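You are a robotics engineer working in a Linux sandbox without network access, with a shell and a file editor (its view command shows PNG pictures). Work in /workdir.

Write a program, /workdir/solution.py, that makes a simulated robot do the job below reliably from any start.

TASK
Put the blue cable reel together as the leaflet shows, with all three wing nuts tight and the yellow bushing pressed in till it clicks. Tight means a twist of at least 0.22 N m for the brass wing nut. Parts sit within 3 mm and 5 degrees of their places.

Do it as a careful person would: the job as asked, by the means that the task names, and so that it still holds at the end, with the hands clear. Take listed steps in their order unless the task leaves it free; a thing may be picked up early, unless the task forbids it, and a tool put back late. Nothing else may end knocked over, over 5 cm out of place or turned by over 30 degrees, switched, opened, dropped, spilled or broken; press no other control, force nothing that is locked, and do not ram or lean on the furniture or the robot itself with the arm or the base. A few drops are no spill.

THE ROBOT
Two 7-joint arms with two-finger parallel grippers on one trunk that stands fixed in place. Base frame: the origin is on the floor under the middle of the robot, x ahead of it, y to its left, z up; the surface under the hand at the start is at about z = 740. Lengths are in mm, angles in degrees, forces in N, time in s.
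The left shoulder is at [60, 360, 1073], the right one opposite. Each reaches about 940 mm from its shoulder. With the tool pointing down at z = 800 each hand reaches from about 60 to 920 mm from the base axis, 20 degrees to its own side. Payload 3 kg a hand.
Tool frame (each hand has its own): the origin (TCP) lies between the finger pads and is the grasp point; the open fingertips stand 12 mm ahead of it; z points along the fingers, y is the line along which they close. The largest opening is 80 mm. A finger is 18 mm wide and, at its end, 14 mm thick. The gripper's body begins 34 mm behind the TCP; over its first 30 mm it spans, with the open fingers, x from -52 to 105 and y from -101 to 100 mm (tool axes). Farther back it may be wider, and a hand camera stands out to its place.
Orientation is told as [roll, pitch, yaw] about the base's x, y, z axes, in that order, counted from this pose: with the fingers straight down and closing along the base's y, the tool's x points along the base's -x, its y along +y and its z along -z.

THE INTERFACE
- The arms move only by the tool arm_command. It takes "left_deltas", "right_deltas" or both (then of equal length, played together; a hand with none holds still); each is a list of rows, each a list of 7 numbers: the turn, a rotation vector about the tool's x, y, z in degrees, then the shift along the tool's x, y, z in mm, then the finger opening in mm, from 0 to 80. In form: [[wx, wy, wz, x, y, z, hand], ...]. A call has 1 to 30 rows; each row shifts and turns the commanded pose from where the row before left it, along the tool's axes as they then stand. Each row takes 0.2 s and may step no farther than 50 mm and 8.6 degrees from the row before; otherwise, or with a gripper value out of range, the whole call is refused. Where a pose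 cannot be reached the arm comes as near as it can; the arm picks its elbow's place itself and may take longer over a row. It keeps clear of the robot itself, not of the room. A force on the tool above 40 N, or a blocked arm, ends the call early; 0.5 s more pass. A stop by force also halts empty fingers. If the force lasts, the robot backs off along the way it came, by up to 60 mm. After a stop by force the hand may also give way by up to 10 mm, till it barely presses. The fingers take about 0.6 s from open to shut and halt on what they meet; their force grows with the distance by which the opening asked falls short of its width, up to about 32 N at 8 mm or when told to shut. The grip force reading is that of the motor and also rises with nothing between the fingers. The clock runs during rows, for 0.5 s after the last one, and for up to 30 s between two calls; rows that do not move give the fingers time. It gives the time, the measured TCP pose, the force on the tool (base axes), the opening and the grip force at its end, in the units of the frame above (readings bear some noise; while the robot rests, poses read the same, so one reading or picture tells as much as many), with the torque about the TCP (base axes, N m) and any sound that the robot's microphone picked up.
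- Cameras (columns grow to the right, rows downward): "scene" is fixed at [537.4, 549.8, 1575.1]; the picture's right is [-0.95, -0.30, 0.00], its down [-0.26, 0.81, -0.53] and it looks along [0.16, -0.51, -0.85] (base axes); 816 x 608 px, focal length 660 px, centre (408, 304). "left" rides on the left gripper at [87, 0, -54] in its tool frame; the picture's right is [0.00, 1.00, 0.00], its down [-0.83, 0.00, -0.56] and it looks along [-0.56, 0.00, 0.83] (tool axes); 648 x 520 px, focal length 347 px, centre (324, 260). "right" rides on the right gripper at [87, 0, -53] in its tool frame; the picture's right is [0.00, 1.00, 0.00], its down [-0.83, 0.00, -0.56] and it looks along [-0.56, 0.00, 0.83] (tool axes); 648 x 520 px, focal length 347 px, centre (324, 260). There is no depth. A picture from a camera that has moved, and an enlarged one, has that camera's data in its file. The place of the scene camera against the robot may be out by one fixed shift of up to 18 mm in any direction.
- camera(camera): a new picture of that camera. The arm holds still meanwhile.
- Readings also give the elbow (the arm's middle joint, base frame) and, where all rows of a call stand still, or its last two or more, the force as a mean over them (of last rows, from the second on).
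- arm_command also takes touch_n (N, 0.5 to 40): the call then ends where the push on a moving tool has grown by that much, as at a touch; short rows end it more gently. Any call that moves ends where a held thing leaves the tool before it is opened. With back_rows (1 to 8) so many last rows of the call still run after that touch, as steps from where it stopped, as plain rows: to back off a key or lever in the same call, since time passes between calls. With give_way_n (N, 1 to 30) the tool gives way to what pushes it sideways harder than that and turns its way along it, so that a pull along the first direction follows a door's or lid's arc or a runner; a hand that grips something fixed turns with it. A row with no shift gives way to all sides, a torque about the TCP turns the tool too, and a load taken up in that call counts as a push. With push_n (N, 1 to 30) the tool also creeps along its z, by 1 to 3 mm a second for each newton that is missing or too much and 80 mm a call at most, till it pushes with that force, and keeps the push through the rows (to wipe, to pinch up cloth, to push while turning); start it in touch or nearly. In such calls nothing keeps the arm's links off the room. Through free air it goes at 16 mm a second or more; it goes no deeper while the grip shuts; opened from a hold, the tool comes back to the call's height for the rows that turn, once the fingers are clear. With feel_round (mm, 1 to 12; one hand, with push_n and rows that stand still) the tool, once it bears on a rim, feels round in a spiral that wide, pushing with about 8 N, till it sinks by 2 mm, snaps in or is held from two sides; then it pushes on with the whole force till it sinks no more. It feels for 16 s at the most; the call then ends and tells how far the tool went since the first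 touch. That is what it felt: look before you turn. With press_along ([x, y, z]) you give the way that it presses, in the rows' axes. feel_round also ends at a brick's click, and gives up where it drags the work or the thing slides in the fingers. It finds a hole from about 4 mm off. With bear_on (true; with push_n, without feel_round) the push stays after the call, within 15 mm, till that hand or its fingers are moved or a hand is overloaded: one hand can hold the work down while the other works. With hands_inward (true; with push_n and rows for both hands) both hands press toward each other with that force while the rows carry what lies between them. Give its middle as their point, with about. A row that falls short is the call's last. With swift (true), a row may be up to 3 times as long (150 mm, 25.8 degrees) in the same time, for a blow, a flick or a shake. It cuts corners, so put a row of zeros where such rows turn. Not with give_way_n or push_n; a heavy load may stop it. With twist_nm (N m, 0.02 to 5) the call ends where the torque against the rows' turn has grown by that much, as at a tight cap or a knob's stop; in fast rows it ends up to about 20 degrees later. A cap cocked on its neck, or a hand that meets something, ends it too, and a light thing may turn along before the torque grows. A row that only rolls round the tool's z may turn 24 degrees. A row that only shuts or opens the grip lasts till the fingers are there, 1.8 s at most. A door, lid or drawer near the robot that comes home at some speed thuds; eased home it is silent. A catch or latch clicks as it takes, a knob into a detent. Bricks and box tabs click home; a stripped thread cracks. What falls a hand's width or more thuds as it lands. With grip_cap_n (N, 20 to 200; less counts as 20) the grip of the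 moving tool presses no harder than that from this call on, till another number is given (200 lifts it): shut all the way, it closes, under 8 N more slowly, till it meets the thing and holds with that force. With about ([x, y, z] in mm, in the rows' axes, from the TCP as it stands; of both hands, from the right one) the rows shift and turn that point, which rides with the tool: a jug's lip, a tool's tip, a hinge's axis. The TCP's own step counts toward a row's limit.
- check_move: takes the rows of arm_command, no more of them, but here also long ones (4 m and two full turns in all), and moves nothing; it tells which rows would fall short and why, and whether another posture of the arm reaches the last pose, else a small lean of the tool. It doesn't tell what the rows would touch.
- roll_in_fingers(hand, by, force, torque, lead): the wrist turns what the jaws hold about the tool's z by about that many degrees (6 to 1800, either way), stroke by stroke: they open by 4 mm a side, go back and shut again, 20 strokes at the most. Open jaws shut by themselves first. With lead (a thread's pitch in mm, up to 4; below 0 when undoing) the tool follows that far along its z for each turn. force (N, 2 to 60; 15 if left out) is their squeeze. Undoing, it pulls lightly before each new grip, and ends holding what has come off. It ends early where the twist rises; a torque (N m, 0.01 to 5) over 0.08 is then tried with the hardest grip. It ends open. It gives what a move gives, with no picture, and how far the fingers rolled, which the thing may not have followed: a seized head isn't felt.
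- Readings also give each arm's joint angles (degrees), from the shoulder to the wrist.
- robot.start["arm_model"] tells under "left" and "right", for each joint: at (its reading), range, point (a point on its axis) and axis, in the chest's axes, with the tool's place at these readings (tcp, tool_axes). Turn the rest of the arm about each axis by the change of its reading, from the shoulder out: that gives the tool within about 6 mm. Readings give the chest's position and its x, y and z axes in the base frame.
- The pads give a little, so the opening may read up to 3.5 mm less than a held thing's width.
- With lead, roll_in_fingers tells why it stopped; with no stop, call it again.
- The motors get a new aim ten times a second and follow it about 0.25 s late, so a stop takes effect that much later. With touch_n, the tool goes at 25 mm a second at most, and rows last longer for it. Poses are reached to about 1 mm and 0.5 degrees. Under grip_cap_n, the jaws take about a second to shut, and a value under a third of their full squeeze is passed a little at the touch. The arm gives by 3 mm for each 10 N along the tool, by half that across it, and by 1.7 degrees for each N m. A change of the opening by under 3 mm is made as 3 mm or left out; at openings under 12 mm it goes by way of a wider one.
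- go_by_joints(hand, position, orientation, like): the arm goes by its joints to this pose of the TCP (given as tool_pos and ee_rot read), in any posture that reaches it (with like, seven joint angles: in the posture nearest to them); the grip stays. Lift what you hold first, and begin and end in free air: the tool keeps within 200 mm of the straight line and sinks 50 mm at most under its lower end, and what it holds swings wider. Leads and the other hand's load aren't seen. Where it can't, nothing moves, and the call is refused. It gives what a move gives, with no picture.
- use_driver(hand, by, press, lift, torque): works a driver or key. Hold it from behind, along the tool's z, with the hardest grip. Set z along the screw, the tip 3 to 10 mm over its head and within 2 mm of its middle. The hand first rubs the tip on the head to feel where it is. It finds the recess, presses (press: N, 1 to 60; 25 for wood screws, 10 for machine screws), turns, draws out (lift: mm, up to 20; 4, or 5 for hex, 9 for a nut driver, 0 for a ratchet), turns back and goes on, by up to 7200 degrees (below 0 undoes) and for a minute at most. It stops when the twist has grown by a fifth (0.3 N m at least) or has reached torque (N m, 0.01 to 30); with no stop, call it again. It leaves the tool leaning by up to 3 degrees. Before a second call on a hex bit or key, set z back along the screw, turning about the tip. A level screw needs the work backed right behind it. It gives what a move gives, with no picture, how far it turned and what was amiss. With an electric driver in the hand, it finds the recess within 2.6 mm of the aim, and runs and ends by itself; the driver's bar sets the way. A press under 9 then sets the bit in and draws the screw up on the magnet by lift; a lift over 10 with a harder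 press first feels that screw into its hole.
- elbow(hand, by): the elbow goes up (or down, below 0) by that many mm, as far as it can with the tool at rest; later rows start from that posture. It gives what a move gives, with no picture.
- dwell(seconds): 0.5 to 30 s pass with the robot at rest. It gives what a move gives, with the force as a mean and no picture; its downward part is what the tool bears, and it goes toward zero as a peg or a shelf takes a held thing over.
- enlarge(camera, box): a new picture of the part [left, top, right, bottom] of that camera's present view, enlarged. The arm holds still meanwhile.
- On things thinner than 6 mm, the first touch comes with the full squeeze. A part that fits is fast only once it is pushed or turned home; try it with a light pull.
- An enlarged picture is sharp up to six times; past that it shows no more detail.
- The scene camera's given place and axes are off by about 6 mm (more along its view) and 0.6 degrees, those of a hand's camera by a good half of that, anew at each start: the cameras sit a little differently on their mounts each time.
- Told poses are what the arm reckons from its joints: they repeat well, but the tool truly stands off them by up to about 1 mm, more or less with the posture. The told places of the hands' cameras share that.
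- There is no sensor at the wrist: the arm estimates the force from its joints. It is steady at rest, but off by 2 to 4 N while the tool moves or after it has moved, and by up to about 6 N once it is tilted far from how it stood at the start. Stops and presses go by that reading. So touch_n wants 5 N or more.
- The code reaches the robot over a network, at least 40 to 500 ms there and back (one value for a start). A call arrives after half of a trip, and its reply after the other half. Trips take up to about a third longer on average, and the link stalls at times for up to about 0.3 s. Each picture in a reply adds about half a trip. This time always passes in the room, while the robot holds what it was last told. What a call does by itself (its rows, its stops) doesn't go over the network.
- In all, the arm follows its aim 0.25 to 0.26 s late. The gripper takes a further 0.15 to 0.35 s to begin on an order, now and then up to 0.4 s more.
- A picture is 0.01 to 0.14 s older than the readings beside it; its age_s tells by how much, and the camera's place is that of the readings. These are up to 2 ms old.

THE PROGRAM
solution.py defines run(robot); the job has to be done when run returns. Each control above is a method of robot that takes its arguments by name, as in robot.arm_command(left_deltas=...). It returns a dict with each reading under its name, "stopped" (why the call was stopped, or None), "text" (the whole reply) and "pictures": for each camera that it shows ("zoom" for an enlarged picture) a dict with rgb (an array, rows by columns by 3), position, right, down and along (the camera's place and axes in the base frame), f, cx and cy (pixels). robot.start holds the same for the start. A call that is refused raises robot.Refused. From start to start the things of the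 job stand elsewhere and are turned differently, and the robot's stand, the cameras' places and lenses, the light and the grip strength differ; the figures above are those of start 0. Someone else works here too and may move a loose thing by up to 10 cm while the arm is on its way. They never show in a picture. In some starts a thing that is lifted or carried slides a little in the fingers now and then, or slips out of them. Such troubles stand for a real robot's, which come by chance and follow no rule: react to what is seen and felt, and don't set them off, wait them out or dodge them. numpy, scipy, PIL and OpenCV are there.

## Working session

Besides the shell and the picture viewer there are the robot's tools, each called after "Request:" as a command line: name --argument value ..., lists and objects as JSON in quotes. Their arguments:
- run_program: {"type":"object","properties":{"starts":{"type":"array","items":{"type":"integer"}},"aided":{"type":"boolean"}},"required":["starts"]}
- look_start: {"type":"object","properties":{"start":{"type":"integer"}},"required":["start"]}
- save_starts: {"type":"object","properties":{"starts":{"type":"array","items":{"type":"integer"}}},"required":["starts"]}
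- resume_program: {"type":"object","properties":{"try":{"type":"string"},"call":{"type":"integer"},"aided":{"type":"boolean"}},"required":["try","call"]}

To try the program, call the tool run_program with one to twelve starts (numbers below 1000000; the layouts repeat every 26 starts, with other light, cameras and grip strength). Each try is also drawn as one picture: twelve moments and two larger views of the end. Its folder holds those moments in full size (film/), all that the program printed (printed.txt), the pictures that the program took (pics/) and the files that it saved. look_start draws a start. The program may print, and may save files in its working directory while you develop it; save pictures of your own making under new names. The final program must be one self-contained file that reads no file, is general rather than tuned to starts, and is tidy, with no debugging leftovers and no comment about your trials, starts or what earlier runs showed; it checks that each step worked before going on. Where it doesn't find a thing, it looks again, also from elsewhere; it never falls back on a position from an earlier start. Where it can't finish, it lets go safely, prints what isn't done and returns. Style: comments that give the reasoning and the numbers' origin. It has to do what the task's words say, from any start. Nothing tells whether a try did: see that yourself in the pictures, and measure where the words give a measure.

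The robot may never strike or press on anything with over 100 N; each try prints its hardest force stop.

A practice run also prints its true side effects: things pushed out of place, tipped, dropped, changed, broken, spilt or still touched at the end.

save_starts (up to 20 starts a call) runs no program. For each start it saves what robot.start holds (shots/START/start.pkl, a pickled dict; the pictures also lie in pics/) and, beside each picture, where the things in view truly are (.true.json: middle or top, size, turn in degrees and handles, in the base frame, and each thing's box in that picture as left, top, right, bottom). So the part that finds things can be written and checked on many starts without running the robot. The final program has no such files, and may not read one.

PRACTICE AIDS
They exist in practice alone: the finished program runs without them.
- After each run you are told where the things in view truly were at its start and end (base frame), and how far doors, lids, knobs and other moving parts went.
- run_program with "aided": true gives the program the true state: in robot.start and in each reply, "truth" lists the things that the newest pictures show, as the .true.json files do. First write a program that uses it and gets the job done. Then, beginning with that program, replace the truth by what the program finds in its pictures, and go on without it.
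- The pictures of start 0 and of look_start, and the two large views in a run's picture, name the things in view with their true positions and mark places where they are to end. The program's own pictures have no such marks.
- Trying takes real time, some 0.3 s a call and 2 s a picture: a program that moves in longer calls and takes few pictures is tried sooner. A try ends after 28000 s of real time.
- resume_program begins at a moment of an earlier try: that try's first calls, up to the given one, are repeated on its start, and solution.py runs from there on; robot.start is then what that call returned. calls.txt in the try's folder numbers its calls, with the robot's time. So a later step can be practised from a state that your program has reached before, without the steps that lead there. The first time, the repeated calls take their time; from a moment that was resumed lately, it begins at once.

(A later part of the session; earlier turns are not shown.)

```bash
cd /workdir; grep -n "more1[2-9]\|more11\|TRUE\|crack" runs/017_start0/printed.txt | cut -c1-200 | awk '{print}' | sed -n 1,70p; ls runs/017_start0; grep -h -i "reach" runs/0*/printed.txt | cut -c1-330 | sort | uniq | head -12
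```

```text
68:   TRUE [([659.0, -55.0, 861.0], -107.0)] [([669.0, -1.0, 801.0], -100.0), ([669.0, -1.0, 851.0], -100.0)] other [2.2, -1.3, 10.1] [685.3, 86.6, 865.4]
79:   TRUE [([659.0, -55.0, 861.0], -152.0)] [([669.0, -1.0, 801.0], -100.0), ([669.0, -1.0, 851.0], -100.0)] other [0.6, -1.3, 10.6] [685.3, 86.5, 865.4]
90:   TRUE [([659.0, -55.0, 861.0], 163.0)] [([669.0, -1.0, 801.0], -100.0), ([669.0, -2.0, 851.0], -100.0)] other [1.0, -1.6, 10.6] [685.6, 86.5, 865.4]
101:   TRUE [([659.0, -55.0, 861.0], 119.0)] [([669.0, -1.0, 801.0], -100.0), ([669.0, -2.0, 851.0], -100.0)] other [1.0, -1.6, 10.7] [685.6, 86.5, 865.4]
106:r more11 at [659.  -54.1 867.5] [0.1, -0.2, 111.1] err [-0.4  0.1 -0.1] f [-2.4 -0.9  2.6] m [0.0, 0.04, 0.03] w 13.6 32.4 q7 -81.5 t 386.2 
108:r more11 at [659.1 -54.1 867.5] [0.1, -0.3, 102.0] err [-0.3  0.1 -0.1] f [0.6 1.8 0.7] m [-0.18, -0.07, 0.01] w 13.6 31.5 q7 -73.2 t 387.9 
110:r more11 at [659.1 -54.1 867.4] [0.1, -0.3, 93.2] err [-0.3  0.1 -0.2] f [ 1.6  1.1 -0.8] m [-0.1, 0.07, -0.07] w 13.6 32.2 q7 -65.1 t 389.6 
112:r more11 at [659.2 -54.  867.4] [0.3, -0.2, 83.9] err [-0.2  0.2 -0.2] f [ 0.6 -0.1 -0.9] m [-0.01, -0.03, 0.04] w 13.6 32.4 q7 -56.6 t 391.4 
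114:r more11 at [659.3 -54.1 867.4] [0.3, -0.2, 75.0] err [-0.1  0.1 -0.2] f [1.  0.5 0.5] m [-0.03, -0.02, 0.15] w 13.6 31.8 q7 -48.4 t 393.1 
116:   TRUE [([659.0, -55.0, 861.0], 73.0)] [([669.0, -2.0, 801.0], -100.0), ([669.0, -2.0, 851.0], -100.0)] other [1.1, -2.1, 10.5] [685.6, 86.4, 865.3]
117:r more11 at [659.3 -54.1 867.4] [0.3, -0.2, 66.0] err [-0.1  0.1 -0.2] f [0.3 0.9 1.5] m [-0.06, -0.12, 0.11] w 13.6 32.1 q7 -40.3 t 395.2 
119:r more11 at [659.3 -54.1 867.3] [0.2, -0.1, 57.2] err [-0.1  0.1 -0.3] f [2.  1.9 0. ] m [-0.21, -0.01, 0.11] w 13.6 31.9 q7 -32.8 t 397.0 
121:r more11 at [659.4 -54.2 867.3] [0.2, -0.1, 48.2] err [-0.  -0.  -0.3] f [1.1 0.6 0. ] m [-0.01, -0.11, 0.17] w 13.6 32.2 q7 -24.5 t 398.7 
123:r more11 at [659.5 -54.2 867.2] [0.3, 0.2, 38.9] err [ 0.1 -0.  -0.4] f [0.8 0.1 0.4] m [0.01, 0.03, 0.12] w 13.6 32.2 q7 -16.1 t 400.5 
125:r more11 at [659.5 -54.3 867.2] [0.3, 0.1, 30.1] err [ 0.1 -0.1 -0.4] f [2.4 2.3 0.5] m [-0.2, 0.14, -0.02] w 13.6 32.1 q7 -8.1 t 402.2 
127:   TRUE [([659.0, -55.0, 860.0], 28.0)] [([669.0, -2.0, 801.0], -100.0), ([669.0, -2.0, 851.0], -100.0)] other [1.1, -2.0, 10.3] [685.7, 86.4, 865.4]
128:r more11 at [659.5 -54.4 867.2] [0.3, 0.1, 21.1] err [ 0.1 -0.2 -0.4] f [1.8 0.4 0. ] m [-0.17, 0.2, -0.02] w 13.6 32.4 q7 0.2 t 404.3 
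130:r more11 at [659.5 -54.4 867.1] [0.3, 0.1, 12.2] err [ 0.1 -0.2 -0.5] f [0.6 0.2 0.2] m [-0.11, -0.06, 0.08] w 13.6 32.5 q7 8.3 t 406.1 
132:r more11 at [659.5 -54.5 867.1] [0.3, 0.1, 2.9] err [ 0.1 -0.3 -0.5] f [ 0.5 -0.1  1.1] m [0.0, -0.23, 0.31] w 13.6 32.4 q7 16.9 t 407.8 
134:r more11 at [659.5 -54.6 867.1] [0.3, 0.5, -5.8] err [ 0.1 -0.4 -0.5] f [ 0.9 -0.8  0.7] m [0.07, -0.19, 0.05] w 13.6 32.5 q7 24.8 t 409.5 
136:r more11 at [659.4 -54.6 867. ] [0.0, 0.2, -15.0] err [-0.  -0.4 -0.6] f [0.7 1.2 0.7] m [-0.02, -0.09, 0.18] w 13.6 31.9 q7 33.4 t 411.3 
138:   TRUE [([659.0, -55.0, 860.0], -17.0)] [([669.0, -2.0, 801.0], -100.0), ([669.0, -2.0, 851.0], -100.0)] other [1.3, -2.0, 10.2] [685.8, 86.4, 865.4]
139:r more11 at [659.5 -54.6 867.1] [0.1, 0.3, -23.8] err [ 0.1 -0.4 -0.5] f [1.3 0.  0.6] m [-0.04, -0.07, 0.1] w 13.6 31.9 q7 41.4 t 413.4 
141:r more11 at [659.4 -54.7 867. ] [0.1, 0.3, -33.0] err [-0.  -0.5 -0.6] f [ 1.   0.  -0.1] m [-0.03, -0.04, 0.16] w 13.6 31.6 q7 49.8 t 415.9 
143:r more11 at [659.3 -54.8 867. ] [0.1, 0.3, -41.9] err [-0.1 -0.6 -0.6] f [ 1.   1.4 -2.8] m [-0.17, -0.08, 0.16] w 13.6 32.0 q7 57.2 t 417.6 
145:r more11 at [659.2 -54.8 867.3] [0.1, 0.3, -50.8] err [-0.2 -0.6 -0.3] f [ 0.6  1.2 -1.5] m [-0.13, -0.08, 0.03] w 13.6 31.7 q7 65.4 t 419.4 
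147:r more11 at [659.5 -54.9 867.5] [-0.3, 0.4, -60.1] err [ 0.1 -0.7 -0.1] f [-2.6  0.  -0.1] m [-0.2, -0.03, -0.04] w 13.3 31.4 q7 73.9 t 421.1 
149:   TRUE [([659.0, -55.0, 860.0], -44.0)] [([669.0, -2.0, 801.0], -100.0), ([669.0, -2.0, 851.0], -100.0)] other [1.8, -2.4, 10.2] [685.9, 86.2, 865.4]
154:r more12 at [659.1 -54.  867.8] [0.4, 0.0, 111.4] err [-0.4  0.1  0.1] f [-1.8 -3.4  1.3] m [-0.04, 0.11, 0.34] w 12.9 31.6 q7 -82.8 t 431.8 
156:r more12 at [659.2 -54.2 867.7] [0.2, 0.0, 102.0] err [-0.3 -0.1  0. ] f [-2.7 -3.4  1. ] m [-0.07, -0.07, 0.32] w 13.3 31.8 q7 -74.1 t 433.5 
158:r more12 at [658.7 -54.  867.7] [0.2, 0.0, 93.3] err [-0.8  0.1  0. ] f [-2.8  0.1  0.7] m [-0.09, -0.01, 0.26] w 13.3 32.1 q7 -66.1 t 435.2 
160:r more12 at [658.8 -54.  867.7] [0.2, 0.0, 84.4] err [-0.7  0.1  0. ] f [-2.5 -0.2  0.7] m [-0.14, -0.1, 0.22] w 13.3 32.1 q7 -58.0 t 437.0 
162:r more12 at [658.9 -54.  867.6] [0.2, 0.0, 75.2] err [-0.6  0.1 -0.1] f [-3.5 -1.3  1.2] m [-0.15, 0.01, 0.2] w 13.3 32.0 q7 -49.5 t 438.7 
164:   TRUE [([659.0, -54.0, 860.0], -77.0)] [([669.0, -1.0, 801.0], -100.0), ([669.0, -2.0, 851.0], -100.0)] other [2.0, -2.6, 9.6] [685.4, 85.5, 865.6]
165:r more12 at [658.9 -53.9 867.6] [0.3, 0.0, 66.5] err [-0.6  0.2 -0.1] f [-3.2 -1.8  0.7] m [-0.26, -0.22, 0.3] w 13.3 31.6 q7 -41.6 t 440.8 
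167:r more12 at [659.  -53.9 867.6] [0.3, 0.0, 57.6] err [-0.5  0.2 -0.1] f [-1.9 -1.3  0.8] m [-0.07, -0.1, 0.36] w 13.3 31.8 q7 -33.5 t 442.6 
169:r more12 at [659.  -53.8 867.6] [0.2, 0.0, 48.5] err [-0.5  0.3 -0.1] f [-3.2  0.7  1.4] m [-0.14, -0.14, 0.5] w 13.6 31.8 q7 -25.0 t 444.3 
171:r more12 at [659.  -53.8 867.5] [0.1, 0.0, 39.2] err [-0.5  0.3 -0.2] f [ 1.2  0.6 -0.9] m [-0.08, 0.02, 0.4] w 13.3 32.2 q7 -16.5 t 446.1 
173:r more12 at [659.  -53.8 867.5] [0.2, 0.0, 30.1] err [-0.5  0.3 -0.2] f [-1.7 -0.3 -0.2] m [0.01, 0.15, 0.31] w 13.3 32.0 q7 -8.9 t 447.8 
175:   TRUE [([659.0, -54.0, 860.0], -121.0)] [([669.0, -1.0, 801.0], -100.0), ([669.0, -2.0, 851.0], -100.0)] other [2.4, -2.5, 9.6] [686.1, 85.7, 865.7]
176:r more12 at [658.9 -53.8 867.5] [0.1, -0.1, 21.6] err [-0.6  0.3 -0.2] f [ 0.4 -0.2 -0.5] m [0.06, -0.05, 0.53] w 13.3 32.1 q7 -1.0 t 449.9 
178:r more12 at [658.9 -53.8 867.4] [0.1, 0.0, 12.8] err [-0.6  0.3 -0.3] f [-2.7 -2.4  0.8] m [0.04, -0.09, 0.59] w 13.6 31.9 q7 7.1 t 451.6 
180:r more12 at [658.6 -53.4 867.7] [0.0, 0.2, 3.6] err [-0.9  0.7  0. ] f [-2.7  1.   1. ] m [-0.14, -0.09, 0.35] w 13.6 32.1 q7 15.6 t 453.4 
182:r more12 at [658.7 -53.5 867.7] [0.0, 0.3, -5.5] err [-0.8  0.6  0. ] f [-3.2 -1.2  0.8] m [0.19, -0.13, 0.52] w 13.6 32.0 q7 23.9 t 455.1 
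184:r more12 at [658.7 -53.5 867.6] [-0.1, 0.4, -14.3] err [-0.8  0.6 -0.1] f [-4.2 -1.2  1.5] m [-0.13, 0.01, 0.49] w 13.6 32.1 q7 32.0 t 456.9 
186:   TRUE [([659.0, -54.0, 860.0], -164.0)] [([668.0, -1.0, 801.0], -101.0), ([669.0, -2.0, 851.0], -100.0)] other [4.7, -3.1, 9.1] [686.6, 86.0, 865.8]
187:r more12 at [658.7 -53.5 867.6] [-0.2, 0.4, -23.2] err [-0.8  0.6 -0.1] f [-3.1 -1.9  0.8] m [-0.05, 0.06, 0.56] w 13.6 31.6 q7 40.2 t 459.0 
189:r more12 at [658.7 -53.4 867.6] [-0.3, 0.3, -32.3] err [-0.8  0.7 -0.1] f [-3.8 -2.  -0.3] m [-0.01, 0.09, 0.6] w 14.0 32.2 q7 48.5 t 460.7 
191:r more12 at [658.7 -53.5 867.5] [-0.1, 0.3, -40.8] err [-0.8  0.6 -0.2] f [-3.  -0.4  0.7] m [-0.13, 0.23, 0.76] w 14.0 32.3 q7 56.3 t 462.4 
193:r more12 at [658.7 -53.5 867.5] [-0.2, 0.3, -49.9] err [-0.8  0.6 -0.2] f [-3.2 -0.9  2.2] m [-0.04, 0.14, 0.65] w 14.0 31.7 q7 63.9 t 464.2 
195:r more12 at [658.5 -53.4 867.4] [-0.3, 0.4, -58.6] err [-1.   0.7 -0.3] f [-2.1 -2.  -0.6] m [-0.02, 0.13, 0.97] w 14.0 31.7 q7 71.8 t 465.9 
197:   TRUE [([658.0, -54.0, 860.0], 154.0)] [([668.0, 0.0, 801.0], -101.0), ([669.0, -2.0, 851.0], -100.0)] other [4.2, -2.5, 9.7] [686.8, 86.2, 865.7]
202:r more13 at [658.4 -53.5 867.5] [0.1, -0.1, 111.9] err [-1.   0.5 -0.1] f [-3.8 -0.1  0.2] m [0.01, -0.16, 0.71] w 14.3 31.7 q7 -84.1 t 476.3 
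204:r more13 at [658.6 -53.8 867.5] [-0.1, -0.4, 103.6] err [-0.8  0.2 -0.1] f [-3.9 -0.8  1.5] m [0.11, 0.08, 1.04] w 15.4 31.4 q7 -76.6 t 478.1 
206:r more13 at [658.1 -53.6 867.4] [0.2, -0.4, 94.0] err [-1.3  0.4 -0.2] f [-4.   0.7  0.7] m [0.01, -0.02, 0.72] w 15.0 32.1 q7 -67.9 t 479.8 
208:r more13 at [658.  -53.8 867.4] [0.2, -0.4, 85.5] err [-1.4  0.2 -0.2] f [-3.4  0.2  0. ] m [-0.14, 0.02, 0.72] w 15.4 31.9 q7 -60.1 t 481.6 
210:r more13 at [657.9 -53.6 867.3] [0.2, -0.3, 76.2] err [-1.5  0.4 -0.3] f [-3.8  0.   1.5] m [-0.31, -0.05, 0.79] w 15.4 31.8 q7 -51.4 t 483.3 
212:   TRUE [([658.0, -53.0, 860.0], 111.0)] [([668.0, 0.0, 801.0], -101.0), ([669.0, -1.0, 851.0], -101.0)] other [5.1, -2.9, 9.0] [687.1, 86.3, 865.7]
213:r more13 at [657.7 -53.8 867.3] [0.2, -0.3, 67.3] err [-1.7  0.2 -0.3] f [-6.4 -2.4  2.5] m [-0.09, 0.1, 0.84] w 15.7 31.4 q7 -43.3 t 485.4 
215:r more13 at [657.6 -53.8 867.3] [0.3, -0.3, 58.9] err [-1.8  0.2 -0.3] f [-6.  -0.4  1.5] m [-0.17, 0.13, 1.13] w 16.1 31.9 q7 -35.6 t 487.1 
217:r more13 at [656.9 -54.  867.2] [0.2, -0.1, 50.5] err [-2.5 -0.  -0.4] f [-7.4 -1.2  1.5] m [0.07, -0.05, 1.54] w 18.5 31.9 q7 -27.7 t 488.9 
219:r more13 at [657.  -55.1 867.2] [0.2, 0.0, 39.5] err [-2.4 -1.1 -0.4] f [-5.9 -1.8  0.1] m [-0.02, 0.23, 0.61] w 20.3 32.5 q7 -17.7 t 490.6 
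221:r more13 at [657.5 -56.  867. ] [0.5, -0.1, 30.6] err [-1.9 -2.  -0.6] f [-7.5 -2.9  0.1] m [-0.23, 0.02, 0.53] w 21.3 32.6 q7 -10.8 t 492.4 
223:   TRUE [([661.0, -50.0, 860.0], 91.0)] [([673.0, 3.0, 801.0], -102.0), ([674.0, 2.0, 851.0], -102.0)] other [5.5, 2.0, 11.2] [688.7, 89.1, 865.8]
224:r more13 at [657.7 -56.2 867.1] [0.2, 0.3, 21.5] err [-1.7 -2.2 -0.5] f [-6.5 -4.7 -0.5] m [0.05, 0.05, 0.51] w 22.4 32.4 q7 -2.1 t 494.5 
226:r more13 at [658.3 -55.8 866.8] [0.6, -0.1, 12.0] err [-1.1 -1.8 -0.8] f [-5.  -3.3 -1.4] m [0.01, 0.07, 0.35] w 22.4 32.0 q7 6.2 t 496.2 
228:r more13 at [658.  -53.7 867.6] [0.3, -0.1, 2.8] err [-1.4  0.3  0. ] f [-3.6  0.9 -0.6] m [0.03, 0.09, 0.12] w 9.4 32.2 q7 15.2 t 498.0 
230:r more13 at [659.4 -53.7 867.1] [0.2, -0.3, 2.2] err [-0.   0.3 -0.5] f [-0.7 -0.1 -0.3] m [0.13, -0.21, 0.07] w 0.0 25.1 q7 15.9 t 498.6 ['stopped in row 1 (right hand): the held thing left the t
232:r more13 at [659.1 -54.1 867.4] [0.2, -0.3, -6.7] err [-0.3 -0.1 -0.2] f [ 1.3  1.4 -0.1] m [-0.1, 0.04, 0.07] w 0.0 25.1 q7 24.1 t 500.3 
234:   TRUE [([679.0, -54.0, 860.0], 99.0)] [([683.0, 0.0, 801.0], -95.0), ([685.0, -1.0, 851.0], -94.0)] other [3.6, -3.2, 10.1] [686.8, 86.8, 865.7]
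calls.txt
film
film.png
pics
printed.txt
solution.py
l go at [536.8 -43.4 918.5] [-1.7, -0.4, -2.3] err [ 18.  137.6  36.5] f [-5.8 18.1  0.6] m [-0.94, -0.18, -0.96] w 13.6 32.0 q7 40.7 t 435.1 ['left hand out of reach, approached as far as the arm can: row 1 (row 1: the arm would meet the other arm; short by 39.0 mm and 4.0 degrees)']
l go at [536.9 -43.  918.6] [-1.5, -0.4, -2.3] err [ 18.1 138.   -1.4] f [-5.1 18.  -0.9] m [-0.89, -0.17, -0.99] w 13.6 32.3 q7 40.9 t 434.1 ['left hand out of reach, approached as far as the arm can: row 12 (row 12: the arm would meet the other arm; short by 8.0 mm and 3.0 degrees)']
left hand would fall short: row 1 (row 1: the arm is stretched; short by 10.0 mm and 2.0 degrees; no clear posture reaches the last pose from here; it does with the tool turned by [21.0, -21.0, 0.0] degrees about the base axes)
left hand would fall short: row 1 (row 1: the arm is stretched; short by 67.0 mm and 13.0 degrees; no clear posture reaches the last pose from here)
{'stopped': None, 'text': 'every row is in reach', 'every row is in reach': '', 'pictures': {}}
```

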